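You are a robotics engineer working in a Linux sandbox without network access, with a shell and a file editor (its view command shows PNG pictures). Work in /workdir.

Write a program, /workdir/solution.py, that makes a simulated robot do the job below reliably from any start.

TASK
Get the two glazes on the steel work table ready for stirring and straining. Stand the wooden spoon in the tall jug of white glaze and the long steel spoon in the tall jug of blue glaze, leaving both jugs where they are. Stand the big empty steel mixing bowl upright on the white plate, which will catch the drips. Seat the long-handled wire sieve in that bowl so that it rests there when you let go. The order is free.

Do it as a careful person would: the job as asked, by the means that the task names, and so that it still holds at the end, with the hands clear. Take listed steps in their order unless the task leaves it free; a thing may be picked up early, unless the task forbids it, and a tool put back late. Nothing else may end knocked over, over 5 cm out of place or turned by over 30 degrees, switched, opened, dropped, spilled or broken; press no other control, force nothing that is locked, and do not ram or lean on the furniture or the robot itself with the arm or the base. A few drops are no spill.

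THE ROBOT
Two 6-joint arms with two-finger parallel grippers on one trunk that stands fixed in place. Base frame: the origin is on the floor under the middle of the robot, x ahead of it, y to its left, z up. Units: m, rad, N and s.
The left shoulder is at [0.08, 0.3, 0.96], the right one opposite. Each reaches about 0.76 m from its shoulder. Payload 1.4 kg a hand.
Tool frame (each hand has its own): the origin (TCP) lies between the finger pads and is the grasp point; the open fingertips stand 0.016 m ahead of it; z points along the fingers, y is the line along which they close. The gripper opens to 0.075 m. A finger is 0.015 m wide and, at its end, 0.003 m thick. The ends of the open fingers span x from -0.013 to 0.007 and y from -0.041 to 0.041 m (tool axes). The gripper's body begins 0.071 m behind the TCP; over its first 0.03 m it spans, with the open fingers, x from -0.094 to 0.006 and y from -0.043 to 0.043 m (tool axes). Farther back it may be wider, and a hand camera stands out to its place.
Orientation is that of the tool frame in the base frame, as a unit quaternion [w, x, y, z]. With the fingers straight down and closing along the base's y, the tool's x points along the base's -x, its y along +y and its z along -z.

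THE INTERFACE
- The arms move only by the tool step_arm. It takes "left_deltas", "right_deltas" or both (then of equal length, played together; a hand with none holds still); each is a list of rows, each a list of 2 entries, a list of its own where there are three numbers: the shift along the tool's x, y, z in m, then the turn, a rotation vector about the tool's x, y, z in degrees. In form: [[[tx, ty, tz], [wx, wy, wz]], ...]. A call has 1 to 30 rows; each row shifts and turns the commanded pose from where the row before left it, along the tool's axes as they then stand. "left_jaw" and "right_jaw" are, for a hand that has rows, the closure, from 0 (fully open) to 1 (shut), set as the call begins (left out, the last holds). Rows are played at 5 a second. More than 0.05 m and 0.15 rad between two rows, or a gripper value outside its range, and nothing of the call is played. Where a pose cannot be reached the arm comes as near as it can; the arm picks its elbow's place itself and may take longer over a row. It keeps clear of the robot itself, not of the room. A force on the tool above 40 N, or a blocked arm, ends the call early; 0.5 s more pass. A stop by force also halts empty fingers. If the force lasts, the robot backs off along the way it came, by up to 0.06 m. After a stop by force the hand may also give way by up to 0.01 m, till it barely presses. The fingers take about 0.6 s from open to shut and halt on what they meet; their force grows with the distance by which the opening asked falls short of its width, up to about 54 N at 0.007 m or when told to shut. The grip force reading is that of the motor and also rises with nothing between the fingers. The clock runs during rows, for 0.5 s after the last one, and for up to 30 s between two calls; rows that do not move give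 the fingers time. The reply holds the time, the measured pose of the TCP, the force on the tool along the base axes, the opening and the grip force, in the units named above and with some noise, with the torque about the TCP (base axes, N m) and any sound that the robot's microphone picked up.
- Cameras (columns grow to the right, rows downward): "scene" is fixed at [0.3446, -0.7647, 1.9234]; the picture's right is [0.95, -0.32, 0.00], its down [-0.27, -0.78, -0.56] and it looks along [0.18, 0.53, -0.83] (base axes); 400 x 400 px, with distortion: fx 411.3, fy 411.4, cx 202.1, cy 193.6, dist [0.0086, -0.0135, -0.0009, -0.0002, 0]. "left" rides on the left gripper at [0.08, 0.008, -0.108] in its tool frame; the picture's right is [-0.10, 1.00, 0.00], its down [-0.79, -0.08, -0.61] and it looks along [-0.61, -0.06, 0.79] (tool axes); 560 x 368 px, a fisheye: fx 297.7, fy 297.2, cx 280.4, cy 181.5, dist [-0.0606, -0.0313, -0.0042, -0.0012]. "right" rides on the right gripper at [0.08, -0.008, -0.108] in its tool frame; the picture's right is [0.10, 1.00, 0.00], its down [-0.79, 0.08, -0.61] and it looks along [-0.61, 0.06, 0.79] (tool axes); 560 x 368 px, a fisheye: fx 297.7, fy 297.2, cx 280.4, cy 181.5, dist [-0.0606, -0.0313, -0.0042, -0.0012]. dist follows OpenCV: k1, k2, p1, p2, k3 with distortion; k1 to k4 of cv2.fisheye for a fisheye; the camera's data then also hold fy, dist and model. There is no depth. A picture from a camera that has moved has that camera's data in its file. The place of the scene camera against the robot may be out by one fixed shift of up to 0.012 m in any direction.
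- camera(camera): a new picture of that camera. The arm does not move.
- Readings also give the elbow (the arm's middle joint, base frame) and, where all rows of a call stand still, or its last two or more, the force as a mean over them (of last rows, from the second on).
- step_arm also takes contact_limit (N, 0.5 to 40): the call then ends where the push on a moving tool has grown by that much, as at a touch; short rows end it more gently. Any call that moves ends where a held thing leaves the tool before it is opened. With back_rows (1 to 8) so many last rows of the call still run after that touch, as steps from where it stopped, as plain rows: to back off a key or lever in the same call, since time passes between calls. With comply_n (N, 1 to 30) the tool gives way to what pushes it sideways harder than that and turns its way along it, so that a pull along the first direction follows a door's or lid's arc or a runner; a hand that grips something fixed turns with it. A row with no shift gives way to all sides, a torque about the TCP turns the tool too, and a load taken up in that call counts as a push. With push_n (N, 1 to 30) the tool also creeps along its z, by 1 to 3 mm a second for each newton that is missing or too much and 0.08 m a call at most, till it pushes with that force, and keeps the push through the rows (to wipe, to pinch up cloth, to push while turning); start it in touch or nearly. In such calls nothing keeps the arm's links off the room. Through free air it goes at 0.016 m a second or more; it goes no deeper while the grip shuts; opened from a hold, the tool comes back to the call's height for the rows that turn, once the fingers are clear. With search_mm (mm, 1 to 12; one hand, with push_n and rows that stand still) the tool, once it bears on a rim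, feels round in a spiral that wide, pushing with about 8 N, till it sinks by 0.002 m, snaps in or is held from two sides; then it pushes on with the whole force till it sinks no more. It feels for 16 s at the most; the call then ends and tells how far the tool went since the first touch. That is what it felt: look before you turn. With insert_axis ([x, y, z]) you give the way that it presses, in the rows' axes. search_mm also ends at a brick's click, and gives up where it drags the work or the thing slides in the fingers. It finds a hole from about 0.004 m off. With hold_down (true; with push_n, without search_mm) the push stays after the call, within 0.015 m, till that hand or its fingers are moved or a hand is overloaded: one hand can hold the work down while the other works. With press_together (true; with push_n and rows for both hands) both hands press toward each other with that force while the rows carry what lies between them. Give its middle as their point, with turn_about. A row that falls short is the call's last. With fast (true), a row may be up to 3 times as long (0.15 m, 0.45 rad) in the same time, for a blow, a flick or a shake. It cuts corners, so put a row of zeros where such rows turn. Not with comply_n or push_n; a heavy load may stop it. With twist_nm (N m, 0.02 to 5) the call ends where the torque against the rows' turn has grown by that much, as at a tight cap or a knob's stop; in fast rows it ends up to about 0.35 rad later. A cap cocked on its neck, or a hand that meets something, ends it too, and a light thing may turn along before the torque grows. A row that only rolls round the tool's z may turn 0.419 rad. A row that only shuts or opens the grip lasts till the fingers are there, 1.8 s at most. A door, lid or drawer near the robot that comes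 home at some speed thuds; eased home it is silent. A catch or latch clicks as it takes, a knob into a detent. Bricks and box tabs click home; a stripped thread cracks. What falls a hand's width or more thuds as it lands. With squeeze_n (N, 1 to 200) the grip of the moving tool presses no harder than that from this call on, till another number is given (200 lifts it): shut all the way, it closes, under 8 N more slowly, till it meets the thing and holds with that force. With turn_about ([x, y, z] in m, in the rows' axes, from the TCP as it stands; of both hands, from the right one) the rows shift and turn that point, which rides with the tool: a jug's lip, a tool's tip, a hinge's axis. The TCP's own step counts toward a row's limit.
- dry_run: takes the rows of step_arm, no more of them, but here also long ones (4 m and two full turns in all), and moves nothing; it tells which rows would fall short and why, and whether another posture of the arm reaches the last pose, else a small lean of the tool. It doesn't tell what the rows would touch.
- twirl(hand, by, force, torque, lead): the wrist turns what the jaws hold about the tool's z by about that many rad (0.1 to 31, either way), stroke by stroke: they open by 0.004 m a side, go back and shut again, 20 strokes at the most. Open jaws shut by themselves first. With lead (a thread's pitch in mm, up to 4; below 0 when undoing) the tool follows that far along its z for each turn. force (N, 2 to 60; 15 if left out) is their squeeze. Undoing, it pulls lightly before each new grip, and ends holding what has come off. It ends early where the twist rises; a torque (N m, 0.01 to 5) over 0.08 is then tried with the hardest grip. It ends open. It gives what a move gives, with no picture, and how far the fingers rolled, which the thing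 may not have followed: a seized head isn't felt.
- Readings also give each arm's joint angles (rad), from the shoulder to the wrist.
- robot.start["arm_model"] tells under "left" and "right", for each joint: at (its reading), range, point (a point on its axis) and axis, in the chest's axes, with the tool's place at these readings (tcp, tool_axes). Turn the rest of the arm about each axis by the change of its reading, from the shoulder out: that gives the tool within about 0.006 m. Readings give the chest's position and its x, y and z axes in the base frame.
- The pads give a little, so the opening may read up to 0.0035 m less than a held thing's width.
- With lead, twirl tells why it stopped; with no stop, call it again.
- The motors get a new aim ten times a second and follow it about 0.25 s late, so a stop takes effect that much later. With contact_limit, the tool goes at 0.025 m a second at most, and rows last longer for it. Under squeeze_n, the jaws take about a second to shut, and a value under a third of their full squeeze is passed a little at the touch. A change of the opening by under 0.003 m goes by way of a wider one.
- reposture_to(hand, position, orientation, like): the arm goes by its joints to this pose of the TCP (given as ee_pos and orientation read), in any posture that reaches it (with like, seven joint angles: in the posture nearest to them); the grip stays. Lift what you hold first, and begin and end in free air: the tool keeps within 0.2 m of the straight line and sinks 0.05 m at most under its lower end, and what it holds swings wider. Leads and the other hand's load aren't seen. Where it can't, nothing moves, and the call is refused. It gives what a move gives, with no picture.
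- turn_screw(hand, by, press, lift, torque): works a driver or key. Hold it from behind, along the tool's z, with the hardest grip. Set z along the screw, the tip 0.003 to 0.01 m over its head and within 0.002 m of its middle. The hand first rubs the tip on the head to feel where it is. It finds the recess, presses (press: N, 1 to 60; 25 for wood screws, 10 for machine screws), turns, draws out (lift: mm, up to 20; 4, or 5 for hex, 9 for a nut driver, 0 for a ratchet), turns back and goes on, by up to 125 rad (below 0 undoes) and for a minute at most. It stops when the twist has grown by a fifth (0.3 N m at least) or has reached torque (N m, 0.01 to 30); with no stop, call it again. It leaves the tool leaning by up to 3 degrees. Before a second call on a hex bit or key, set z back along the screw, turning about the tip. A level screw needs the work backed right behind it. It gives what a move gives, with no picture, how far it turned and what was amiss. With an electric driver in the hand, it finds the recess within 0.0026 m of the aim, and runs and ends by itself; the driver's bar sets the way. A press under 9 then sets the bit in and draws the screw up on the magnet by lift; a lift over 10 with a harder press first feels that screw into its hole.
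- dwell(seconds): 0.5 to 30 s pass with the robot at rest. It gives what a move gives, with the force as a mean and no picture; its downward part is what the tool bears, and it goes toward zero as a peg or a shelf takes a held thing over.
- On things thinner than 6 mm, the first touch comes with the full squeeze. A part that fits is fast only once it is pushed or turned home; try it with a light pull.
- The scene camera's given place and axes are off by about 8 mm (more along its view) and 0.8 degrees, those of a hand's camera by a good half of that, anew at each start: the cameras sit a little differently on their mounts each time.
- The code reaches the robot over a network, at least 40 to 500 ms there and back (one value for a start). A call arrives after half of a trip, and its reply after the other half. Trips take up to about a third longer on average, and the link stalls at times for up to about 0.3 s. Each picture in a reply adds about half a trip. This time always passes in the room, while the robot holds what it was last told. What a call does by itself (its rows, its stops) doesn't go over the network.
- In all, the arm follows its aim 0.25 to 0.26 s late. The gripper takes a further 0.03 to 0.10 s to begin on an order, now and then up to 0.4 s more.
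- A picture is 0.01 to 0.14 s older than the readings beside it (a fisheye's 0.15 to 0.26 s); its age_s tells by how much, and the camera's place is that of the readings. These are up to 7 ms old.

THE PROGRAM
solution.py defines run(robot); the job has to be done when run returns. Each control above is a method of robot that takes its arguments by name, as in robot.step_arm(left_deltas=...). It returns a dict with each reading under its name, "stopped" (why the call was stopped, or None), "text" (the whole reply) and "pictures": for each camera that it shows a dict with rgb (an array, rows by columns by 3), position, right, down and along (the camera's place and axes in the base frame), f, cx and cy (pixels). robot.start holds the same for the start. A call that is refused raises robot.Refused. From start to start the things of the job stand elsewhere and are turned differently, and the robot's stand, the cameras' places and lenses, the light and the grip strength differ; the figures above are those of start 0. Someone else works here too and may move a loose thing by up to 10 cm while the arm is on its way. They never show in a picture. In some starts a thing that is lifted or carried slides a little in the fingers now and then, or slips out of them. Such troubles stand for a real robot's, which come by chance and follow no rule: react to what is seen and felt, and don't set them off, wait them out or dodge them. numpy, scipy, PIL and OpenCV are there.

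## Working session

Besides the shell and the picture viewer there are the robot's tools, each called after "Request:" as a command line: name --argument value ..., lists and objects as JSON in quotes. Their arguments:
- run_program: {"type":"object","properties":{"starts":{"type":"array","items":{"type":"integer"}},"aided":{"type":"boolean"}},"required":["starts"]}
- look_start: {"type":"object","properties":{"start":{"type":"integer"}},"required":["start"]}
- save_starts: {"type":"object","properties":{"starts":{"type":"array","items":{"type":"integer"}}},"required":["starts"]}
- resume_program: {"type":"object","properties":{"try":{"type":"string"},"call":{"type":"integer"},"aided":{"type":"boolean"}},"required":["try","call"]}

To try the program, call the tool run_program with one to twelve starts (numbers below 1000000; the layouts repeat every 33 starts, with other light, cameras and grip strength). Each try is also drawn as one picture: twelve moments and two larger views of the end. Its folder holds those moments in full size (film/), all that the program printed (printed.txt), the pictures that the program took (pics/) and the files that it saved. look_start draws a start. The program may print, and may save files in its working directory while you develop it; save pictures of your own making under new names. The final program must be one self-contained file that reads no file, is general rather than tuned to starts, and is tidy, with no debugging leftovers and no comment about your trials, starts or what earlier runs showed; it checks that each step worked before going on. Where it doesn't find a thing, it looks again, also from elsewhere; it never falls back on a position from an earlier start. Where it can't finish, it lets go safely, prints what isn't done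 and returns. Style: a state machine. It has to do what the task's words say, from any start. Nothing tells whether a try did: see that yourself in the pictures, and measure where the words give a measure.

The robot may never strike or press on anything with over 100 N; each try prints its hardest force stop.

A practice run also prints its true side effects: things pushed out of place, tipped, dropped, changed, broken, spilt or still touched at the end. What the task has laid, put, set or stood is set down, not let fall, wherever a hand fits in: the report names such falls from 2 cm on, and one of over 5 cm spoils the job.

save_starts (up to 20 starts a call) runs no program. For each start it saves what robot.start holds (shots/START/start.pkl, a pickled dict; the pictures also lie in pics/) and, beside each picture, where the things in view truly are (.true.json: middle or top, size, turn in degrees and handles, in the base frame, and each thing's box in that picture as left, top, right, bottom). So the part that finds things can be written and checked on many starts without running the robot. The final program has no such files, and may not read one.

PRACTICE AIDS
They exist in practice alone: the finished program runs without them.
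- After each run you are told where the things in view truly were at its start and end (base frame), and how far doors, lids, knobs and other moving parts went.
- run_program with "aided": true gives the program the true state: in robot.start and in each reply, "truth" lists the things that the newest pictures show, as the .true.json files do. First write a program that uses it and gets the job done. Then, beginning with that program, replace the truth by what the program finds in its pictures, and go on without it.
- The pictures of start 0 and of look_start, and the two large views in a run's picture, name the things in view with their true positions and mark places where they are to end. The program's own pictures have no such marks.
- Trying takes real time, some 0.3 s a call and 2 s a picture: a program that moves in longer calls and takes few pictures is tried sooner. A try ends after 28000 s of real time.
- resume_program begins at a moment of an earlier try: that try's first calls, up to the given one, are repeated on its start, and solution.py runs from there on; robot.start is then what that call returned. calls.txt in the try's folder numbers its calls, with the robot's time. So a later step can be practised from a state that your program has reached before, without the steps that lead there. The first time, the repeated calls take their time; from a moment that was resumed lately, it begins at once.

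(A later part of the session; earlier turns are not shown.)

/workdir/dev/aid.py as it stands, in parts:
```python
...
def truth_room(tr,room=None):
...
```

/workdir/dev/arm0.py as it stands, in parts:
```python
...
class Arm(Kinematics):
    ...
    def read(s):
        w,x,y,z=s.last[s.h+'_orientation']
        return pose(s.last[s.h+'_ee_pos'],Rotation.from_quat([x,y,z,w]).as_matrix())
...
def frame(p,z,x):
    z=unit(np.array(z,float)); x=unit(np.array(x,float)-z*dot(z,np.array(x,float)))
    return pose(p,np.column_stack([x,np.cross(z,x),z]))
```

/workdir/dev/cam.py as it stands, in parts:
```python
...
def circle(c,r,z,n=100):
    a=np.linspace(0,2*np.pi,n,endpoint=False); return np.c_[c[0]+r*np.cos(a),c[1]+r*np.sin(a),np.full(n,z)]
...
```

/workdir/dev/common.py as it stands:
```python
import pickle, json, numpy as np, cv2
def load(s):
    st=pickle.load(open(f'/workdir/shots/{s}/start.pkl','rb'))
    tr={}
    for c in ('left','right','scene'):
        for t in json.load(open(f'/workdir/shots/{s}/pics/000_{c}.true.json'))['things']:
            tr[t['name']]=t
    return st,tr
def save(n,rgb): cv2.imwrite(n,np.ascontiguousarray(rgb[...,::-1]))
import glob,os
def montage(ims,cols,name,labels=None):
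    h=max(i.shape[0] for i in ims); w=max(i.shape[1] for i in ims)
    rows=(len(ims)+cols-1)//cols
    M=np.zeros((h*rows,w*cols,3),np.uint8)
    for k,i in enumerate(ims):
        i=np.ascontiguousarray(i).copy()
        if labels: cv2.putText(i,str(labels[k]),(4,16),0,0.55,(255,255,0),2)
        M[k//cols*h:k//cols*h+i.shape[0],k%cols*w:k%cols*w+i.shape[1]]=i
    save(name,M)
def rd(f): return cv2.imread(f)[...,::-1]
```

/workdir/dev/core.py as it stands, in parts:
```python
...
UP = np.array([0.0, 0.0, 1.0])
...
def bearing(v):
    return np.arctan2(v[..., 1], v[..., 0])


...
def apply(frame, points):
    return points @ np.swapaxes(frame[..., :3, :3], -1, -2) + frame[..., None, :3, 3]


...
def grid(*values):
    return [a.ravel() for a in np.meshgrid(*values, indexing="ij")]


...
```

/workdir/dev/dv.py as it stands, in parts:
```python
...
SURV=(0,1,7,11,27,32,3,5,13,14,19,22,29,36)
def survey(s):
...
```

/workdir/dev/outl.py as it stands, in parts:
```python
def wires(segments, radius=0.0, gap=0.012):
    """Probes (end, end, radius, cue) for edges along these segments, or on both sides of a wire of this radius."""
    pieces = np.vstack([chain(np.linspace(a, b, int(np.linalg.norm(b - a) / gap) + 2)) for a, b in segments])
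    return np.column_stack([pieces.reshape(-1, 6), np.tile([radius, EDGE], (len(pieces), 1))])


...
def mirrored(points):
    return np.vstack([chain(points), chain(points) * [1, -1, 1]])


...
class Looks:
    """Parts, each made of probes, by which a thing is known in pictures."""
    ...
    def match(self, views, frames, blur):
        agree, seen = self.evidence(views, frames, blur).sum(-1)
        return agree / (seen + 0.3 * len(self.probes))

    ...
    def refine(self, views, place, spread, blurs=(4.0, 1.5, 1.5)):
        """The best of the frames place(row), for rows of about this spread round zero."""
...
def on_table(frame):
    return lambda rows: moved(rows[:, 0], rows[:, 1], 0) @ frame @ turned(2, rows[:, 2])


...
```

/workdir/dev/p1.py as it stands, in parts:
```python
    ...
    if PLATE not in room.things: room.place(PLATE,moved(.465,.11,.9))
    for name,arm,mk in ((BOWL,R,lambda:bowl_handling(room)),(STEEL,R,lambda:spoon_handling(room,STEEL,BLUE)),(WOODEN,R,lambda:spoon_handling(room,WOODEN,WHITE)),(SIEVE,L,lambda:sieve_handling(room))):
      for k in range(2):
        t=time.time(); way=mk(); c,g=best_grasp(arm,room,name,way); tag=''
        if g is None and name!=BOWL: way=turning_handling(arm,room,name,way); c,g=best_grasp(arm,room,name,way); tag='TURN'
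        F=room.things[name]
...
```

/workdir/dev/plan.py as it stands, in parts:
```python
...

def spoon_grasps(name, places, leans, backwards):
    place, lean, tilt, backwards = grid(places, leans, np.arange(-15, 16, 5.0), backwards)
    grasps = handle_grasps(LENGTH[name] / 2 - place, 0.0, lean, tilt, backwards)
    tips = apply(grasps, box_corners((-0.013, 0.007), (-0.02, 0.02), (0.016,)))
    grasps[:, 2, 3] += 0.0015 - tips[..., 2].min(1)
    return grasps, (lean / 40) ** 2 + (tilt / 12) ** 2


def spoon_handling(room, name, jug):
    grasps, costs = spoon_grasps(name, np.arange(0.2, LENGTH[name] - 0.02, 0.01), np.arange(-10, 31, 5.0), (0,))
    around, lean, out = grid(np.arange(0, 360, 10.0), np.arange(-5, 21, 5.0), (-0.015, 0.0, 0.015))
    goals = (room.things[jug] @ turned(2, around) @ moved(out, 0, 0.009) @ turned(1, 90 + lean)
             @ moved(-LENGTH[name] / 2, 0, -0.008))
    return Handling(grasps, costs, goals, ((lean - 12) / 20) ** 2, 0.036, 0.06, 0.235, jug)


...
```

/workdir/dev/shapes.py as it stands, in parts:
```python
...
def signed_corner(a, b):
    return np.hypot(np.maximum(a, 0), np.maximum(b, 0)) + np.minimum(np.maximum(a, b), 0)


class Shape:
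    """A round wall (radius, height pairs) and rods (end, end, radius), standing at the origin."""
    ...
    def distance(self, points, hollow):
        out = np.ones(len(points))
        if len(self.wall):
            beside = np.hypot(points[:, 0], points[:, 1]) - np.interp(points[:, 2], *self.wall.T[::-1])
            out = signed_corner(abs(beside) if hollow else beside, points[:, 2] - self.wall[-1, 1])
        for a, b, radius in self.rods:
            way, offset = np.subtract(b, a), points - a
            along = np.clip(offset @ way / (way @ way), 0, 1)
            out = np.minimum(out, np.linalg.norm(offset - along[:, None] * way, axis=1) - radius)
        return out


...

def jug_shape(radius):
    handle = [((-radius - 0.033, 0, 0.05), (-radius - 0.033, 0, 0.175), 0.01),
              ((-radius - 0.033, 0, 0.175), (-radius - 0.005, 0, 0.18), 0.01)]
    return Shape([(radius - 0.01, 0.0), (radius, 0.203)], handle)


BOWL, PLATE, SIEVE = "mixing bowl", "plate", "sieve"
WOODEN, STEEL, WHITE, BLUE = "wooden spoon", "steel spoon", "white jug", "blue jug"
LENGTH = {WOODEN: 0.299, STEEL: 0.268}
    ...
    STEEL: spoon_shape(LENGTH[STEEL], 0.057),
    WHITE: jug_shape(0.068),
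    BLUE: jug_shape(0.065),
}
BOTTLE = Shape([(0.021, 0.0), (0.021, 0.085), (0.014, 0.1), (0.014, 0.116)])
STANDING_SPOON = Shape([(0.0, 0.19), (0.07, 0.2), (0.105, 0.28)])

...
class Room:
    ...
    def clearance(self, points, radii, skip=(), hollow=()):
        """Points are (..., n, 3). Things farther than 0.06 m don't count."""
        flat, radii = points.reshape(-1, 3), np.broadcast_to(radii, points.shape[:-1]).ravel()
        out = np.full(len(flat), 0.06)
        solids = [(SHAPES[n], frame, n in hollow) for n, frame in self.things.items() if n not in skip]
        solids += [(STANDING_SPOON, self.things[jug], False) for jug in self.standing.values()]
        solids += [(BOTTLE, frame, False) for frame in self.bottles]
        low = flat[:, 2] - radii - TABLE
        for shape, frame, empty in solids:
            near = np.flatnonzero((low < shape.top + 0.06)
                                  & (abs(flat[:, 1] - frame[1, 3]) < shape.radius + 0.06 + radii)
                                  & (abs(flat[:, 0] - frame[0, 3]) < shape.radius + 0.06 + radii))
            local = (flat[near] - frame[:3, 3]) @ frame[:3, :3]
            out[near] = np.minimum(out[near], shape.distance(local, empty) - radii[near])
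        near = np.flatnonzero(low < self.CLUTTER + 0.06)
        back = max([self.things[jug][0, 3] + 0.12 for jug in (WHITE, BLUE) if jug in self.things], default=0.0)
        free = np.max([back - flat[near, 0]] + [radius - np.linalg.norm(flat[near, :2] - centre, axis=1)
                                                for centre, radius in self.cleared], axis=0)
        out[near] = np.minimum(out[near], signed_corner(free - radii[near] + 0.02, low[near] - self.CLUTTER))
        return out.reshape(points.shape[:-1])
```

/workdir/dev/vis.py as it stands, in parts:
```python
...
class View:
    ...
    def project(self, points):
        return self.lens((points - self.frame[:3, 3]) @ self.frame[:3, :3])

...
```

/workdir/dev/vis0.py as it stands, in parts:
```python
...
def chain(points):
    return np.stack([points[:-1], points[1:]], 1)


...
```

View /workdir/dev/m1.png

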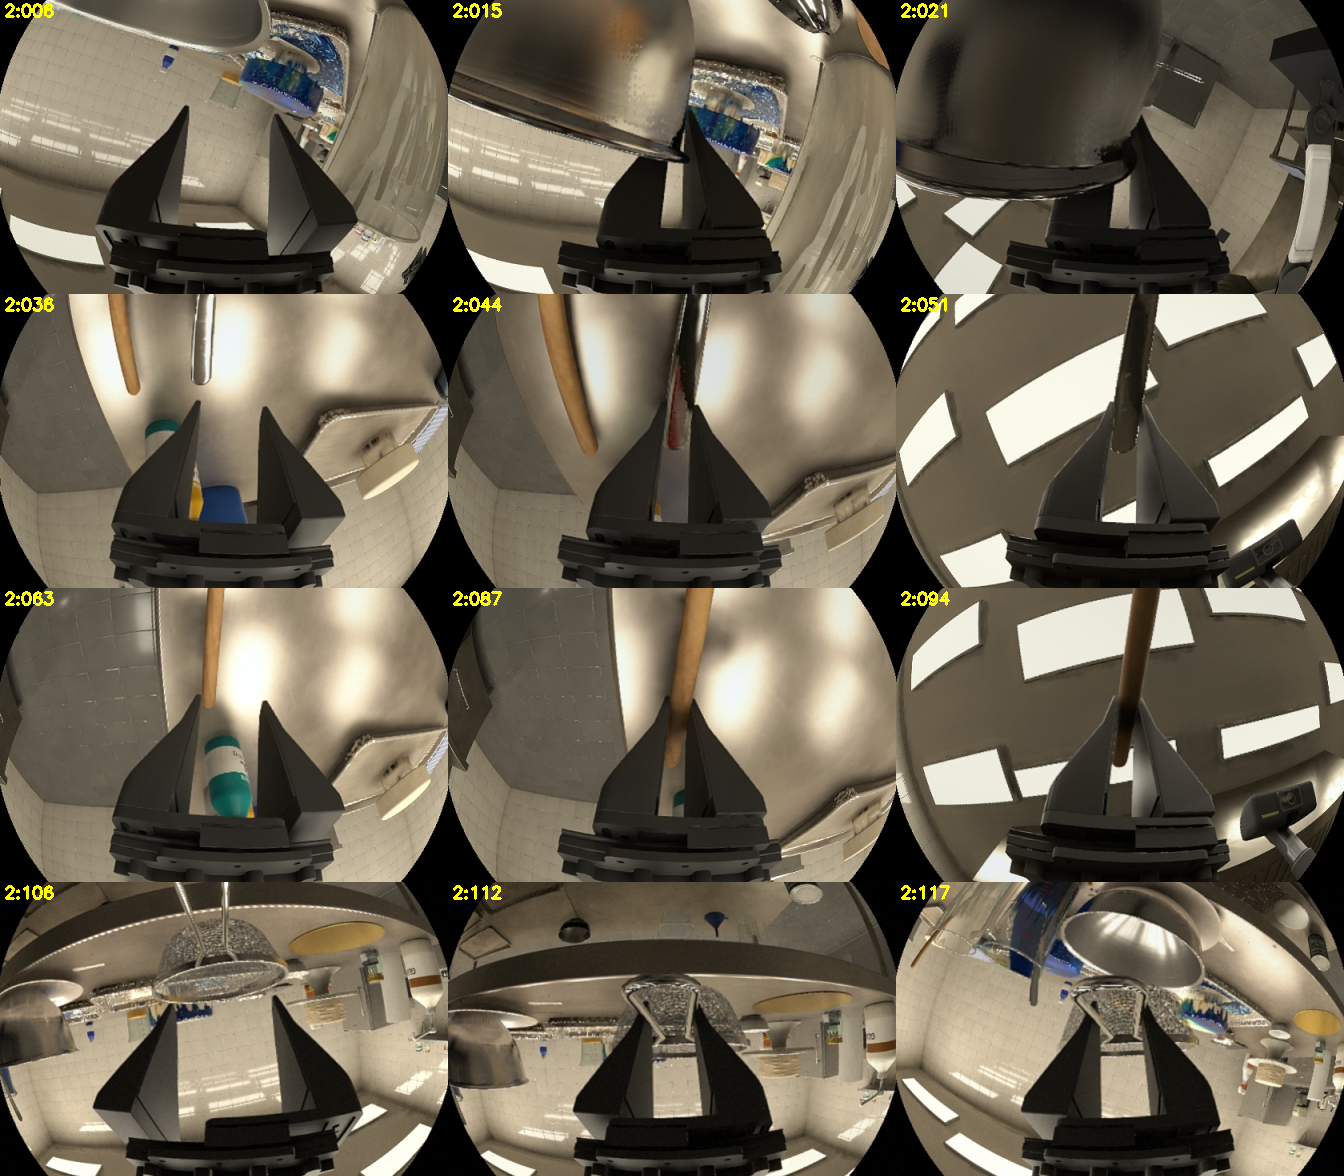

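View /workdir/dev/m2.png

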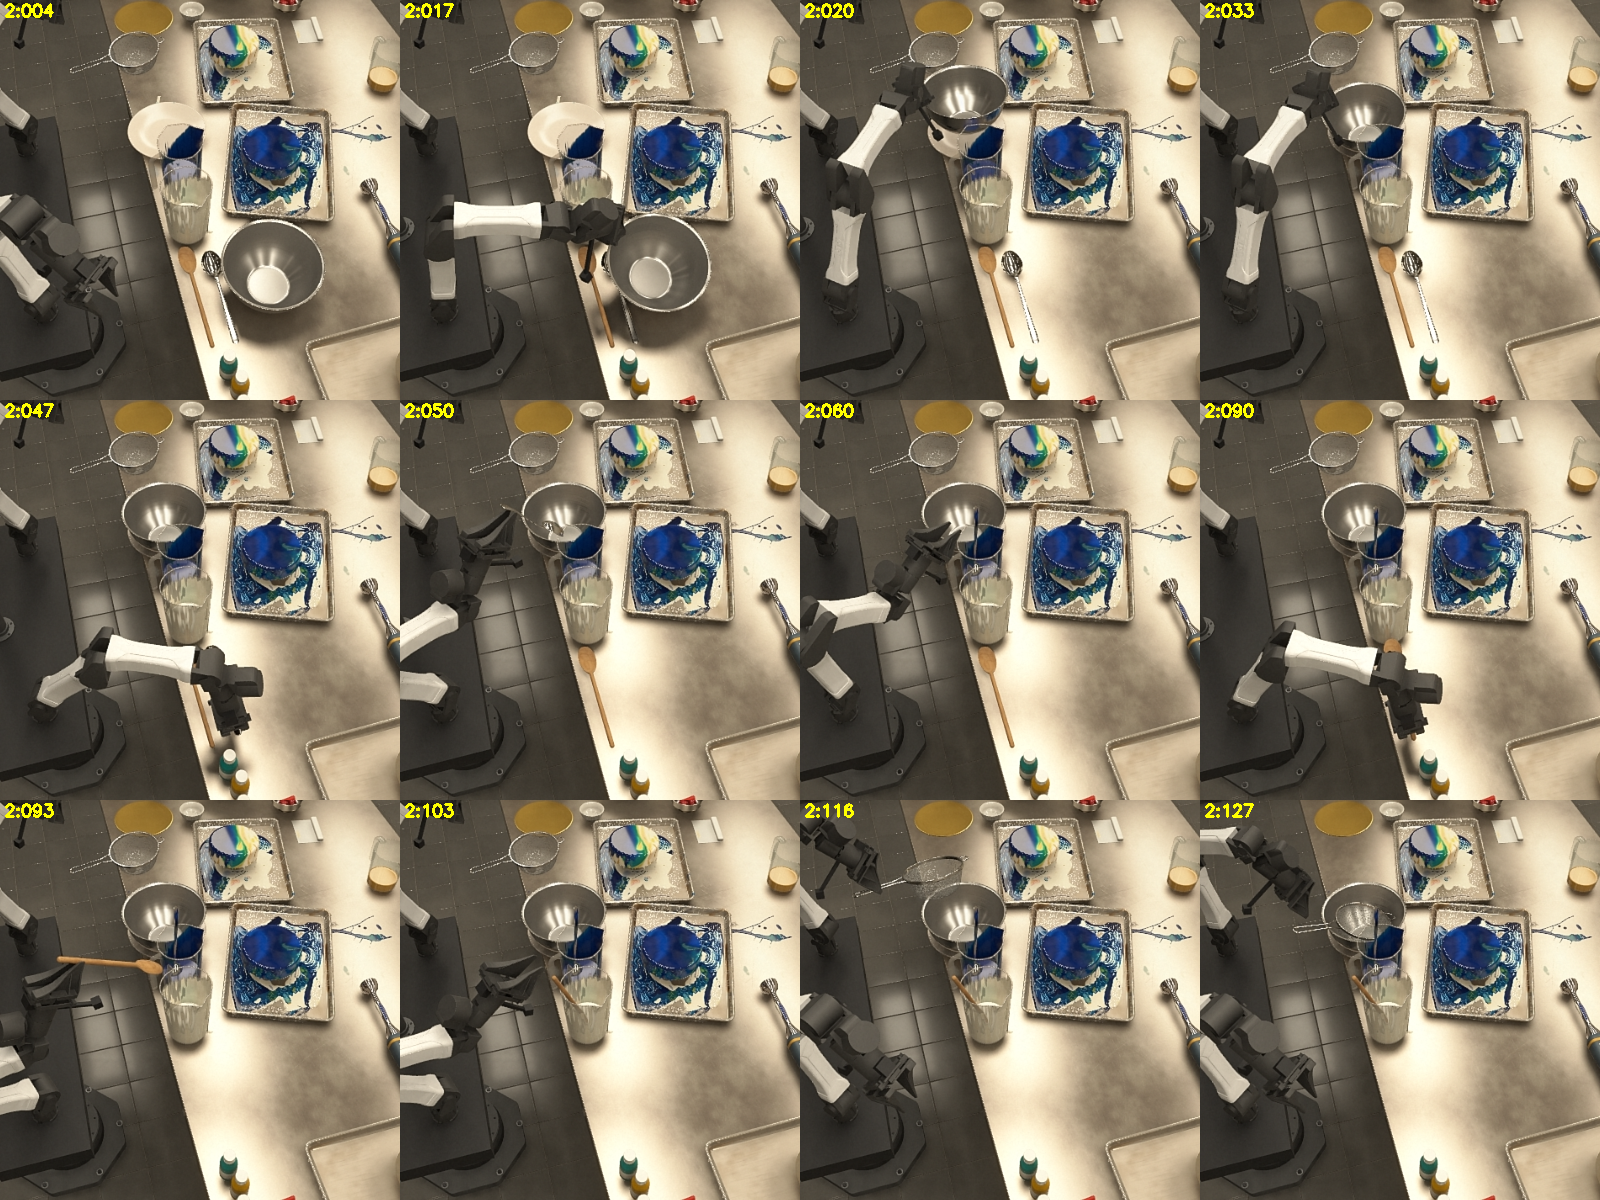

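```bash
cd /workdir/runs; grep -B3 -A1 MOVED 011_*/log.txt 010_*/log.txt 009_*/log.txt 2>/dev/null | grep MOVED | cut -c1-170; grep -h MOVED 0{09,10}_*/printed.txt | cut -c1-170; cd ../dev; python - <<'E'
from dv import *
for s in range(33):
    st,tr=load(s); r=truth_room(tr); w=r.things[WHITE][:2,3] if WHITE in r.things else np.zeros(2)
    d=w-[0.487,-0.219]
    print(s,(d*100).round(),*['%s(%.2f %.2f %.0f)'%(n[:3],*(r.things[n][:2,3]-d),np.degrees(bearing(r.things[n][:3,0]))) for n in (WOODEN,STEEL,BOWL,BLUE,PLATE,SIEVE) if n in r.things], (r.bottles[0][:2,3]-d).round(2) if r.bottles else None)
E
```

```text
011_start13/log.txt:   MOVED mixing bowl [ 0.65 -0.4   0.9 ] [0.506 0.218 0.905] yaw 90.0 116.0 0
011_start13/log.txt:   MOVED sieve [0.484 0.588 0.9  ] [0.497 0.582 0.9  ] yaw -91.0 -121.0 3
011_start13/log.txt:   MOVED sieve [0.497 0.582 0.9  ] [0.489 0.22  0.9  ] yaw -121.0 143.0 24
011_start2/log.txt:   MOVED mixing bowl [ 0.65 -0.4   0.9 ] [0.506 0.187 0.905] yaw 90.0 125.0 0
011_start2/log.txt:   MOVED steel spoon [ 0.52 -0.4   0.9 ] [0.505 0.022 0.9  ] yaw 90.0 -96.0 105
011_start2/log.txt:   MOVED wooden spoon [ 0.46 -0.38  0.9 ] [ 0.464 -0.384  0.9  ] yaw 90.0 89.0 13
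011_start2/log.txt:   MOVED sieve [0.479 0.564 0.9  ] [0.493 0.178 0.9  ] yaw -172.0 -165.0 24
011_start27/log.txt:   MOVED mixing bowl [ 0.66  -0.531  0.9  ] [0.471 0.116 0.905] yaw -3.0 52.0 0
011_start27/log.txt:   MOVED steel spoon [ 0.667 -0.401  0.9  ] [ 0.588 -0.44   0.9  ] yaw -3.0 44.0 0
011_start27/log.txt:   MOVED steel spoon [ 0.591 -0.438  0.9  ] [ 0.545 -0.412  0.9  ] yaw 45.0 54.0 14
011_start27/log.txt:   MOVED sieve [0.541 0.44  0.9  ] [0.46 0.13 0.9 ] yaw -180.0 165.0 24
011_start3/log.txt:   MOVED mixing bowl [ 0.65 -0.45  0.9 ] [0.529 0.163 0.905] yaw 90.0 148.0 0
011_start3/log.txt:   MOVED steel spoon [ 0.52 -0.45  0.9 ] [ 0.584 -0.425  0.9  ] yaw 90.0 75.0 14
011_start3/log.txt:   MOVED steel spoon [ 0.584 -0.425  0.9  ] [ 0.588 -0.425  0.9  ] yaw 75.0 76.0 10
011_start3/log.txt:   MOVED sieve [0.481 0.473 0.9  ] [0.518 0.173 0.9  ] yaw 160.0 149.0 24
011_start4/log.txt:   MOVED mixing bowl [ 0.65 -0.45  0.9 ] [ 0.645 -0.447  0.9  ] yaw 90.0 94.0 0
011_start4/log.txt:   MOVED mixing bowl [ 0.645 -0.447  0.9  ] [0.521 0.161 0.905] yaw 94.0 131.0 0
011_start4/log.txt:   MOVED steel spoon [ 0.52 -0.45  0.9 ] [ 0.527 -0.45   0.9  ] yaw 90.0 99.0 17
011_start4/log.txt:   MOVED steel spoon [ 0.527 -0.45   0.9  ] [ 0.474 -0.468  0.9  ] yaw 99.0 117.0 14
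011_start4/log.txt:   MOVED sieve [0.509 0.433 0.9  ] [0.543 0.455 0.9  ] yaw 85.0 156.0 0
011_start4/log.txt:   MOVED sieve [0.543 0.455 0.9  ] [0.511 0.172 0.9  ] yaw 156.0 142.0 24
011_start5/log.txt:   MOVED mixing bowl [ 0.7  -0.45  0.9 ] [0.579 0.162 0.905] yaw 90.0 140.0 0
011_start5/log.txt:   MOVED steel spoon [ 0.57 -0.45  0.9 ] [ 0.577 -0.45   0.9  ] yaw 90.0 96.0 3
011_start5/log.txt:   MOVED mixing bowl [0.579 0.162 0.905] [0.56  0.135 0.905] yaw 140.0 163.0 0
011_start5/log.txt:   MOVED sieve [0.633 0.504 0.9  ] [0.545 0.145 0.9  ] yaw 178.0 166.0 25
   MOVED mixing bowl [ 0.65 -0.45  0.9 ] [0.499 0.137 0.901] 127.0 2
   MOVED mixing bowl [0.499 0.137 0.901] [0.497 0.14  0.904] 126.0 0
   MOVED sieve [0.484 0.42  0.9  ] [0.508 0.151 0.9  ] 57.0 24
   MOVED mixing bowl [ 0.7 -0.4  0.9] [0.556 0.189 0.905] 140.0 0
   MOVED sieve [0.535 0.514 0.9  ] [0.538 0.2   0.9  ] 151.0 25
   MOVED mixing bowl [ 0.65 -0.45  0.9 ] [0.487 0.157 0.898] 131.0 3
   MOVED mixing bowl [0.487 0.157 0.898] [0.488 0.153 0.899] 130.0 3
   MOVED mixing bowl [0.488 0.153 0.899] [0.49  0.157 0.905] 130.0 0
   MOVED sieve [0.524 0.55  0.9  ] [0.472 0.154 0.9  ] -133.0 24
0 [-0.  0.] woo(0.46 -0.43 90) ste(0.52 -0.45 90) mix(0.65 -0.45 90) blu(0.51 -0.06 16) pla(0.52 0.16 90) sie(0.48 0.42 95) [ 0.48 -0.65]
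1 [5. 5.] woo(0.46 -0.43 90) ste(0.52 -0.45 90) mix(0.65 -0.45 90) blu(0.51 -0.06 16) pla(0.52 0.16 90) sie(0.49 0.46 147) [ 0.48 -0.65]
2 [-0.  5.] woo(0.46 -0.43 90) ste(0.52 -0.45 90) mix(0.65 -0.45 90) blu(0.51 -0.06 16) pla(0.52 0.16 90) sie(0.48 0.51 -172) [ 0.48 -0.65]
3 [-0.  0.] woo(0.46 -0.43 90) ste(0.52 -0.45 90) mix(0.65 -0.45 90) blu(0.51 -0.06 16) pla(0.52 0.16 90) sie(0.48 0.47 160) [ 0.48 -0.65]
4 [-0.  0.] woo(0.46 -0.43 90) ste(0.52 -0.45 90) mix(0.65 -0.45 90) blu(0.51 -0.06 16) pla(0.52 0.16 90) sie(0.51 0.43 85) [ 0.48 -0.65]
5 [5. 0.] woo(0.46 -0.43 90) ste(0.52 -0.45 90) mix(0.65 -0.45 90) blu(0.51 -0.06 16) pla(0.52 0.16 90) sie(0.58 0.50 178) [ 0.48 -0.65]
6 [-0.  0.] woo(0.46 -0.43 90) ste(0.52 -0.45 90) mix(0.65 -0.45 90) blu(0.51 -0.06 16) pla(0.52 0.16 90) sie(0.59 0.46 178) [ 0.48 -0.65]
7 [-0.  0.] woo(0.46 -0.43 90) ste(0.52 -0.45 90) mix(0.65 -0.45 90) blu(0.51 -0.06 16) pla(0.52 0.16 90) sie(0.47 0.50 175) [ 0.48 -0.65]
8 [-0.  0.] woo(0.46 -0.43 90) ste(0.52 -0.45 90) mix(0.65 -0.45 90) blu(0.51 -0.06 16) pla(0.52 0.16 90) sie(0.52 0.42 89) [ 0.48 -0.65]
9 [-0.  0.] woo(0.46 -0.43 90) ste(0.52 -0.45 90) mix(0.65 -0.45 90) blu(0.51 -0.06 16) pla(0.52 0.16 90) sie(0.48 0.48 -167) [ 0.48 -0.65]
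10 [-0.  0.] woo(0.46 -0.43 90) ste(0.52 -0.45 90) mix(0.65 -0.45 90) blu(0.51 -0.06 16) pla(0.52 0.16 90) sie(0.58 0.41 -177) [ 0.48 -0.65]
11 [-0.  0.] woo(0.46 -0.43 90) ste(0.52 -0.45 90) mix(0.65 -0.45 90) blu(0.51 -0.06 16) pla(0.52 0.16 90) sie(0.52 0.55 -93) [ 0.48 -0.65]
12 [-0.  0.] woo(0.46 -0.43 90) ste(0.52 -0.45 90) mix(0.65 -0.45 90) blu(0.51 -0.06 16) pla(0.52 0.16 90) sie(0.49 0.48 -177) [ 0.48 -0.65]
13 [-0.  5.] woo(0.46 -0.43 90) ste(0.52 -0.45 90) mix(0.65 -0.45 90) blu(0.51 -0.06 16) pla(0.52 0.16 90) sie(0.48 0.54 -91) [ 0.48 -0.65]
14 [5. 5.] woo(0.46 -0.43 90) ste(0.52 -0.45 90) mix(0.65 -0.45 90) blu(0.51 -0.06 16) pla(0.52 0.16 90) sie(0.59 0.42 -176) [ 0.48 -0.65]
15 [-0.  0.] woo(0.46 -0.43 90) ste(0.52 -0.45 90) mix(0.65 -0.45 90) blu(0.51 -0.06 16) pla(0.52 0.16 90) sie(0.59 0.50 -178) [ 0.48 -0.65]
16 [-0.  0.] woo(0.46 -0.43 90) ste(0.52 -0.45 90) mix(0.65 -0.45 90) blu(0.51 -0.06 16) pla(0.52 0.16 90) sie(0.52 0.56 -91) [ 0.48 -0.65]
17 [-0.  0.] woo(0.46 -0.43 90) ste(0.52 -0.45 90) mix(0.65 -0.45 90) blu(0.51 -0.06 16) pla(0.52 0.16 90) sie(0.49 0.48 -170) [ 0.48 -0.65]
18 [-0.  0.] woo(0.46 -0.43 90) ste(0.52 -0.45 90) mix(0.65 -0.45 90) blu(0.51 -0.06 16) pla(0.52 0.16 90) sie(0.49 0.48 168) [ 0.48 -0.65]
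19 [-0.  0.] woo(0.46 -0.43 90) ste(0.52 -0.45 90) mix(0.65 -0.45 90) blu(0.51 -0.06 16) pla(0.52 0.16 90) sie(0.47 0.54 -93) [ 0.48 -0.65]
20 [-0.  0.] woo(0.46 -0.43 90) ste(0.52 -0.45 90) mix(0.65 -0.45 90) blu(0.51 -0.06 16) pla(0.52 0.16 90) sie(0.49 0.50 -160) [ 0.48 -0.65]
21 [-0.  0.] woo(0.46 -0.43 90) ste(0.52 -0.45 90) mix(0.65 -0.45 90) blu(0.51 -0.06 16) pla(0.52 0.16 90) sie(0.54 0.54 -89) [ 0.48 -0.65]
22 [-0.  5.] woo(0.46 -0.43 90) ste(0.52 -0.45 90) mix(0.65 -0.45 90) blu(0.51 -0.06 16) pla(0.52 0.16 90) sie(0.47 0.41 86) [ 0.48 -0.65]
23 [-0.  0.] woo(0.46 -0.43 90) ste(0.52 -0.45 90) mix(0.65 -0.45 90) blu(0.51 -0.06 16) pla(0.52 0.16 90) sie(0.53 0.43 89) [ 0.48 -0.65]
24 [5. 5.] woo(0.46 -0.43 90) ste(0.52 -0.45 90) mix(0.65 -0.45 90) blu(0.51 -0.06 16) pla(0.52 0.16 90) sie(0.59 0.42 179) [ 0.48 -0.65]
25 [-0.  5.] woo(0.46 -0.43 90) ste(0.52 -0.45 90) mix(0.65 -0.45 90) blu(0.51 -0.06 16) pla(0.52 0.16 90) sie(0.59 0.48 176) [ 0.48 -0.65]
26 [-0.  0.] woo(0.46 -0.43 90) ste(0.52 -0.45 90) mix(0.65 -0.45 90) blu(0.51 -0.06 16) pla(0.52 0.16 90) sie(0.50 0.42 95) [ 0.48 -0.65]
27 [-5. -5.] woo(0.46 -0.43 90) ste(0.72 -0.35 -3) mix(0.71 -0.48 -3) blu(0.51 -0.06 16) pla(0.52 0.16 90) sie(0.59 0.49 -180) [ 0.48 -0.65]
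28 [-0.  0.] woo(0.46 -0.43 90) ste(0.52 -0.45 90) mix(0.65 -0.45 90) blu(0.51 -0.06 16) pla(0.52 0.16 90) sie(0.48 0.49 -168) [ 0.48 -0.65]
29 [-5. -5.] woo(0.46 -0.43 90) ste(0.52 -0.45 90) mix(0.65 -0.45 90) blu(0.51 -0.06 16) sie(0.51 0.42 90) [ 0.48 -0.65]
30 [-0.  0.] woo(0.46 -0.43 90) ste(0.52 -0.45 90) mix(0.65 -0.45 90) blu(0.51 -0.06 16) pla(0.52 0.16 90) sie(0.47 0.53 -155) [ 0.48 -0.65]
31 [-0.  0.] woo(0.46 -0.43 90) ste(0.52 -0.45 90) mix(0.65 -0.45 90) blu(0.51 -0.06 16) pla(0.52 0.16 90) sie(0.48 0.43 94) [ 0.48 -0.65]
32 [-5. 15.] woo(0.46 -0.43 90) ste(0.70 -0.35 2) mix(0.70 -0.48 2) blu(0.51 -0.06 16) pla(0.52 0.16 90) sie(0.59 0.49 -180) [ 0.48 -0.65]
```

```bash
cd /workdir/dev; python - <<'E'
import re
s=open('shapes.py').read()
s=s.replace('''            out = signed_corner(abs(beside) if hollow else beside, points[:, 2] - self.wall[-1, 1])
''','''            above = np.maximum(points[:, 2] - self.wall[-1, 1], self.wall[0, 1] - points[:, 2])
            out = signed_corner(abs(beside) if hollow else beside, above)
''')
a=s.index('def jug_shape'); b=s.index('BOWL, PLATE, SIEVE =')
s=s[:a]+s[b:]
s=s.replace('WHITE: jug_shape(0.068),','WHITE: Shape([(0.058, 0.0), (0.068, 0.203)]),').replace('BLUE: jug_shape(0.065),','BLUE: Shape([(0.055, 0.0), (0.065, 0.201)]),')
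s=s.replace('STANDING_SPOON = ','JUG_HANDLE = Shape([(0.09, 0.045), (0.106, 0.07), (0.106, 0.185)])\nSTANDING_SPOON = ')
s=s.replace('''        solids += [(STANDING_SPOON''','''        solids += [(JUG_HANDLE, self.things[jug], True) for jug in (WHITE, BLUE) if jug in self.things]
        solids += [(STANDING_SPOON''')
open('shapes.py','w').write(s)
s=open('plan.py').read()
s=s.replace('''def spoon_grasps(name, places, leans, backwards):
    place, lean, tilt, backwards = grid(places, leans, np.arange(-15, 16, 5.0), backwards)
''','''def spoon_grasps(name, places, leans, backwards):
    tilts = np.arange(-15, 16, 5.0) if name == WOODEN else (-2.0, 0.0, 2.0)
    place, lean, tilt, backwards = grid(places, leans, tilts, backwards)
''')
s=s.replace('np.arange(0.2, LENGTH[name] - 0.02, 0.01)','np.arange(0.205, LENGTH[name] - 0.035, 0.01)')
open('plan.py','w').write(s)
s=open('p1.py').read()
s=s.replace("(STEEL,R,lambda:spoon_handling(room,STEEL,BLUE)),(WOODEN,R,lambda:spoon_handling(room,WOODEN,WHITE))","(WOODEN,R,lambda:spoon_handling(room,WOODEN,WHITE)),(STEEL,R,lambda:spoon_handling(room,STEEL,BLUE))")
s=s.replace("if g is None and name!=BOWL:","if c>6 and name!=BOWL: print('  direct',c)\n        if c>6 and name!=BOWL:")
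open('p1.py','w').write(s)
E
export OMP_NUM_THREADS=1; python p1.py 0 1 5 27 29 32 2>&1 | cut -c1-220
```

```text
0 mixing bowl NONE [ 0.65 -0.45] 90.0
0 wooden spoon  0.45 0.19 [ 0.46 -0.43] 90.0 [-86.   0.  19.] [ 0.   -0.09 -1.  ] 1.0 [-34.  45.  41.  89.   3.  56.] [  2. -27. 136. -36.  17.   3.] [ 0.47 -0.22] 15.0 3.3s
  direct inf
0 steel spoon TURN 2.69 2.31 [ 0.52 -0.45] 90.0 [-76.   0.  20.] [-0.17 -0.03 -0.98] -1.0 [ -19.   50.   36.   89.   -9. -109.] [-18.  52.  32.  96. -10. -78.] [ 0.52 -0.45] 60.0 1.2s
  direct inf
0 steel spoon TURN 1.31 1.13 [ 0.52 -0.45] 60.0 [-26.   0.  20.] [ 0.17 -0.03 -0.98] 1.0 [-30.  47.  41.  90.  10.  90.] [-27.  49.  37.  89.   9. 108.] [ 0.56 -0.45] 45.0 2.9s
  direct inf
0 sieve TURN 0.86 0.32 [0.48 0.42] 95.0 [200.   0.  59.] [ 0.41 -0.16 -0.9 ] -0.9 [ 37.  44.  36.  79.  15. -57.] [  37.   14.   79.   82.   26. -104.] [0.48 0.42] 140.0 0.0s
0 sieve  0.00 0.00 [0.48 0.42] 140.0 [165.   0.  62.] [-0.72 -0.   -0.69] 0.7 [ 51.  21.  74.  86. -46.  91.] [-8. -1. 77. 82. -8. 20.] [0.48 0.18] 150.0 0.0s
1 mixing bowl NONE [ 0.7 -0.4] 90.0
1 wooden spoon  0.77 0.52 [ 0.51 -0.38] 90.0 [-86.   0.  20.] [-0.09 -0.09 -0.99] 1.0 [-24.  49.  35.  90.  -3.  66.] [ 13. -11. 125. -40.   7.   1.] [ 0.52 -0.17] 15.0 3.1s
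  direct inf
1 steel spoon NONE [ 0.57 -0.4 ] 90.0
1 sieve  0.05 0.00 [0.54 0.51] 147.0 [165.   0.  62.] [-0.72 -0.   -0.69] 0.7 [ 53.  38.  49.  90. -46.  85.] [  1.  10.  65.  85. -12.  29.] [0.53 0.23] 150.0 0.0s
5 mixing bowl NONE [ 0.7  -0.45] 90.0
5 wooden spoon  1.23 0.39 [ 0.51 -0.43] 90.0 [-86.   0.  21.] [-0.09 -0.17 -0.98] 1.0 [-30.  50.  33.  86.   1.  60.] [  7. -14. 127. -39.   8.   0.] [ 0.52 -0.22] 5.0 3.4s
  direct inf
5 steel spoon NONE [ 0.57 -0.45] 90.0
5 sieve  0.00 0.00 [0.63 0.5 ] 178.0 [165.   0.  62.] [-0.72 -0.   -0.69] 0.7 [ 34.  15.  86.  39. -25.  27.] [-7. 10. 65. 83. -9. 21.] [0.53 0.18] 150.0 0.0s
27 mixing bowl NONE [ 0.66 -0.53] -3.0
27 wooden spoon  0.59 0.37 [ 0.41 -0.48] 90.0 [-86.   0.  19.] [ 0.   -0.09 -1.  ] 1.0 [-43.  43.  46.  88.   3.  47.] [ -1. -46. 143. -23.  11.   2.] [ 0.42 -0.27] 5.0 5.0s
  direct inf
27 steel spoon NONE [ 0.67 -0.4 ] -3.0
27 sieve  0.00 0.00 [0.54 0.44] -180.0 [165.   0.  62.] [-0.72 -0.   -0.69] 0.7 [ 32. -11. 113.  36. -22.  23.] [-29.  -9.  85.  82.   4.  -8.] [0.42 0.13] 160.0 0.0s
29 mixing bowl NONE [ 0.6 -0.5] 90.0
29 wooden spoon  0.59 0.36 [ 0.41 -0.48] 90.0 [-86.   0.  19.] [ 0.   -0.09 -1.  ] 1.0 [-43.  43.  46.  88.   3.  47.] [ -1. -46. 143. -23.  11.   2.] [ 0.42 -0.27] 5.0 5.0s
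  direct inf
29 steel spoon TURN 1.02 0.73 [ 0.47 -0.5 ] 90.0 [-76.   0.  20.] [-0.34 -0.03 -0.94] 0.9 [-33.  47.  38.  83. -16.  56.] [-34.  41.  48.  88. -20.  86.] [ 0.47 -0.5 ] 60.0 2.6s
  direct inf
29 steel spoon TURN 0.66 0.63 [ 0.47 -0.5 ] 60.0 [-76.   0.  18.] [ 0.   -0.03 -1.  ] -1.0 [-30.  41.  49.  88.   0. -90.] [-30.  41.  49.  88.   0. -90.] [ 0.47 -0.5 ] 60.0 4.8s
  direct inf
29 sieve TURN 0.59 0.34 [0.46 0.37] 90.0 [180.   0.  61.] [ 0.24 -0.08 -0.97] -1.0 [ 33.  43.  35.  90.   9. -56.] [ 36.  11.  83.  84.  15. -99.] [0.46 0.37] 135.0 0.1s
29 sieve  0.00 0.00 [0.46 0.37] 135.0 [165.   0.  62.] [-0.72 -0.   -0.69] 0.7 [ 49.  16.  82.  87. -46.  95.] [-21.  -9.  85.  81.  -3.   8.] [0.43 0.13] 150.0 0.0s
32 mixing bowl NONE [ 0.65 -0.33] 2.0
32 wooden spoon  0.40 0.26 [ 0.41 -0.28] 90.0 [-86.   0.  18.] [ 0. -0. -1.] 1.0 [-17.  22.  79.  79.   0.  73.] [ 28. -25. 135. -36.   7.   2.] [ 0.42 -0.08] 35.0 5.8s
  direct inf
32 steel spoon TURN 2.22 0.93 [ 0.65 -0.2 ] 2.0 [-51.   0.  20.] [ 0.5   0.03 -0.87] -0.9 [10. 47. 41. 62. -2.  8.] [ -8.  46.  40.  85.  29. -68.] [ 0.57 -0.28] 62.0 0.5s
  direct inf
32 steel spoon TURN 0.34 0.28 [ 0.57 -0.28] 62.0 [-76.   0.  20.] [ 0.17 -0.   -0.98] 1.0 [-14.  42.  49.  86.  10. 104.] [-14.  42.  49.  86.  10. 104.] [ 0.57 -0.28] 62.0 3.2s
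32 sieve  0.00 0.00 [0.54 0.64] -180.0 [165.   0.  62.] [-0.72 -0.   -0.69] 0.7 [ 56.  22.  74.  53. -37.  46.] [ 19. -12.  86.  87. -14.  37.] [0.42 0.33] 160.0 0.0s
```

```bash
cd /workdir/dev; cat > v5.py <<'E'
from dv import *
ims=[]
for s in (0,3):
    st,tr,A,V=survey(s); room=truth_room(tr)
    for name in (BLUE,WHITE):
        F=room.things[name]; c=F[:3,3]+0.12*UP; got=[]
        for v in V['right']+V['left']+[V['scene']]:
            p=v.project(c[None])[0]; d=np.linalg.norm(v.frame[:3,3]-c)
            if 60<p[0]<v.rgb.shape[1]-60 and 30<p[1]<v.rgb.shape[0]-50: got.append((d if v.fisheye else 0,v,p))
        got.sort(key=lambda g:g[0])
        for d,v,p in got[:5]:
            d=np.linalg.norm(v.frame[:3,3]-c); h=0.17*v.focal[0]/d; k=150/h
            M=np.array([[k,0,150-k*p[0]],[0,k,150-k*p[1]]]); im=cv2.warpAffine(v.rgb,M,(300,300),flags=cv2.INTER_CUBIC)
            for pt,col in (((-0.1,0,0.18),(255,0,0)),((0.068,0,0.2),(0,255,0))):
                q=v.project(apply(F,np.array([pt])))[0]; cv2.circle(im,tuple(np.int32(M@[*q,1])),2,col,-1)
            ims.append(im)
        ims+= [ims[-1]*0]*(-len(ims)%5)
montage(ims,5,'m.png')
E
python v5.py
```

```text
(no output)
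```

View /workdir/dev/m.png

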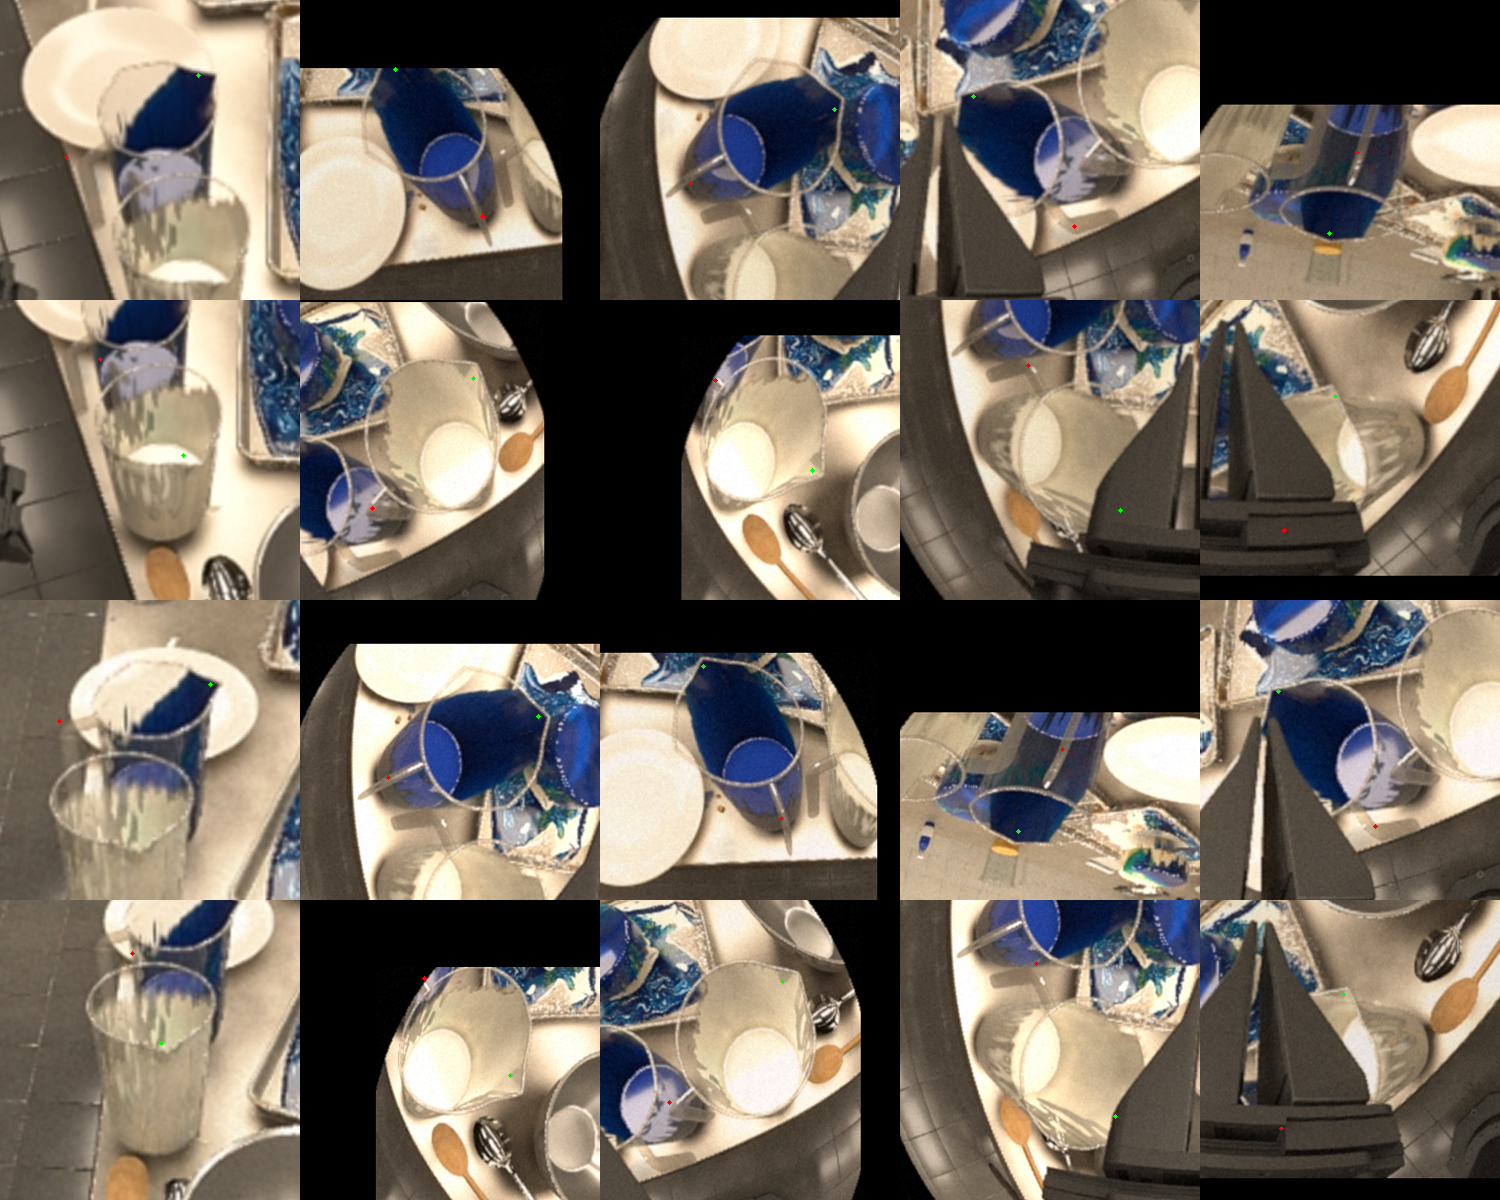

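```bash
cd /workdir/dev; cat > v6.py <<'E'
from dv import *
# tune the jug handle / spout probes
D=[]
for s in SURV[:8]:
    st,tr,A,V=survey(s); room=truth_room(tr); views=V['right']+V['left']
    for name in (BLUE,WHITE):
        F=LOOKS[name].refine(views,on_table(room.things[name]),(0.006,0.006,0.01)); D.append((name,F,views))
def ev(mk,name):
    L=Looks(mk); return np.mean([L.match(v,F[None],1.5)[0] for n,F,v in D if n==name])
for name in (BLUE,WHITE):
    R={BLUE:.0644,WHITE:.067}[name]
    print(name,'vertical bar: r x radius')
    for r in np.arange(0.085,0.108,0.003): print('%.3f'%r,*['%5.2f'%ev([wires(chain([(-r,0,0.06),(-r,0,0.165)]),w)],name) for w in (0.002,0.003,0.004,0.005,0.006,0.008)])
    print('top bar z')
    for z in np.arange(0.165,0.195,0.005): print('%.3f'%z,*['%5.2f'%ev([wires(chain([(-R-.003,0,z),(-0.093,0,z)]),w,0.005)],name) for w in (0.001,0.002,0.003,0.004,0.005,0.006)])
    print('spout tip x angle')
    for t in np.arange(0.068,0.086,0.003): print('%.3f'%t,*['%5.2f'%ev([wires(mirrored([(t,0,0.201),(R*np.cos(a),R*np.sin(a),0.201)]),0.001,0.005)],name) for a in np.radians((15,20,25,30,35,40))])
E
OMP_NUM_THREADS=1 python v6.py
```

```text
blue jug vertical bar: r x radius
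0.085  0.53  0.51  0.48  0.45  0.42  0.37
0.088  0.50  0.51  0.50  0.48  0.43  0.35
0.091  0.46  0.49  0.51  0.49  0.46  0.37
0.094  0.44  0.46  0.47  0.46  0.44  0.38
0.097  0.46  0.47  0.45  0.41  0.37  0.33
0.100  0.49  0.47  0.43  0.39  0.33  0.26
0.103  0.49  0.46  0.42  0.36  0.32  0.25
0.106  0.44  0.42  0.40  0.36  0.32  0.26
top bar z
0.165  0.17  0.17  0.17  0.16  0.13  0.09
0.170  0.22  0.22  0.22  0.19  0.15  0.11
0.175  0.27  0.28  0.28  0.25  0.20  0.14
0.180  0.29  0.32  0.33  0.31  0.26  0.20
0.185  0.35  0.36  0.34  0.31  0.26  0.20
0.190  0.42  0.39  0.33  0.27  0.21  0.17
spout tip x angle
0.068  0.39  0.44  0.49  0.52  0.51  0.46
0.071  0.46  0.52  0.56  0.59  0.58  0.53
0.074  0.53  0.59  0.63  0.65  0.64  0.60
0.077  0.56  0.64  0.67  0.69  0.68  0.64
0.080  0.55  0.64  0.67  0.68  0.67  0.65
0.083  0.50  0.59  0.63  0.65  0.64  0.62
white jug vertical bar: r x radius
0.085  0.54  0.49  0.44  0.40  0.37  0.35
0.088  0.55  0.49  0.43  0.39  0.37  0.37
0.091  0.46  0.48  0.49  0.48  0.46  0.44
0.094  0.36  0.41  0.48  0.54  0.57  0.58
0.097  0.37  0.40  0.44  0.50  0.57  0.64
0.100  0.45  0.46  0.48  0.49  0.50  0.52
0.103  0.56  0.53  0.50  0.46  0.43  0.39
0.106  0.60  0.56  0.51  0.45  0.41  0.36
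top bar z
0.165 -0.04 -0.01  0.03  0.05  0.06  0.05
0.170  0.11  0.11  0.10  0.09  0.07  0.07
0.175  0.26  0.23  0.19  0.15  0.12  0.09
0.180  0.29  0.29  0.29  0.26  0.22  0.17
0.185  0.32  0.32  0.31  0.29  0.25  0.20
0.190  0.37  0.34  0.29  0.25  0.20  0.15
spout tip x angle
0.068  0.01  0.07  0.10  0.13  0.17  0.19
0.071  0.05  0.09  0.14  0.17  0.19  0.21
0.074  0.08  0.14  0.16  0.19  0.21  0.23
0.077  0.13  0.16  0.19  0.22  0.23  0.26
0.080  0.14  0.19  0.22  0.26  0.27  0.28
0.083  0.17  0.22  0.26  0.28  0.29  0.30
```

```bash
cd /workdir/dev; cat > v7.py <<'E'
from dv import *
ims=[]
for s in (0,27,13):
    st,tr,A,V=survey(s); room=truth_room(tr)
    F=room.bottles[1]; c=F[:3,3]+0.06*UP; got=[]
    for v in V['right']+[V['scene']]:
        p=v.project(c[None])[0]; d=np.linalg.norm(v.frame[:3,3]-c)
        if 30<p[0]<v.rgb.shape[1]-30 and 10<p[1]<v.rgb.shape[0]-0: got.append((d if v.fisheye else 0,v,p))
    got.sort(key=lambda g:g[0])
    for d,v,p in got[:5]:
        d=np.linalg.norm(v.frame[:3,3]-c); h=0.17*v.focal[0]/d; k=150/h
        M=np.array([[k,0,150-k*p[0]],[0,k,150-k*p[1]]]); im=cv2.warpAffine(v.rgb,M,(300,300),flags=cv2.INTER_CUBIC)
        for B in room.bottles:
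            q=v.project(apply(B,np.array([[0,0,0.116]])))[0]; cv2.circle(im,tuple(np.int32(M@[*q,1])),2,(255,0,0),-1)
        ims.append(im)
    ims+= [ims[-1]*0]*(-len(ims)%5)
montage(ims,5,'m1.png')
E
python v7.py
```

```text
(no output)
```

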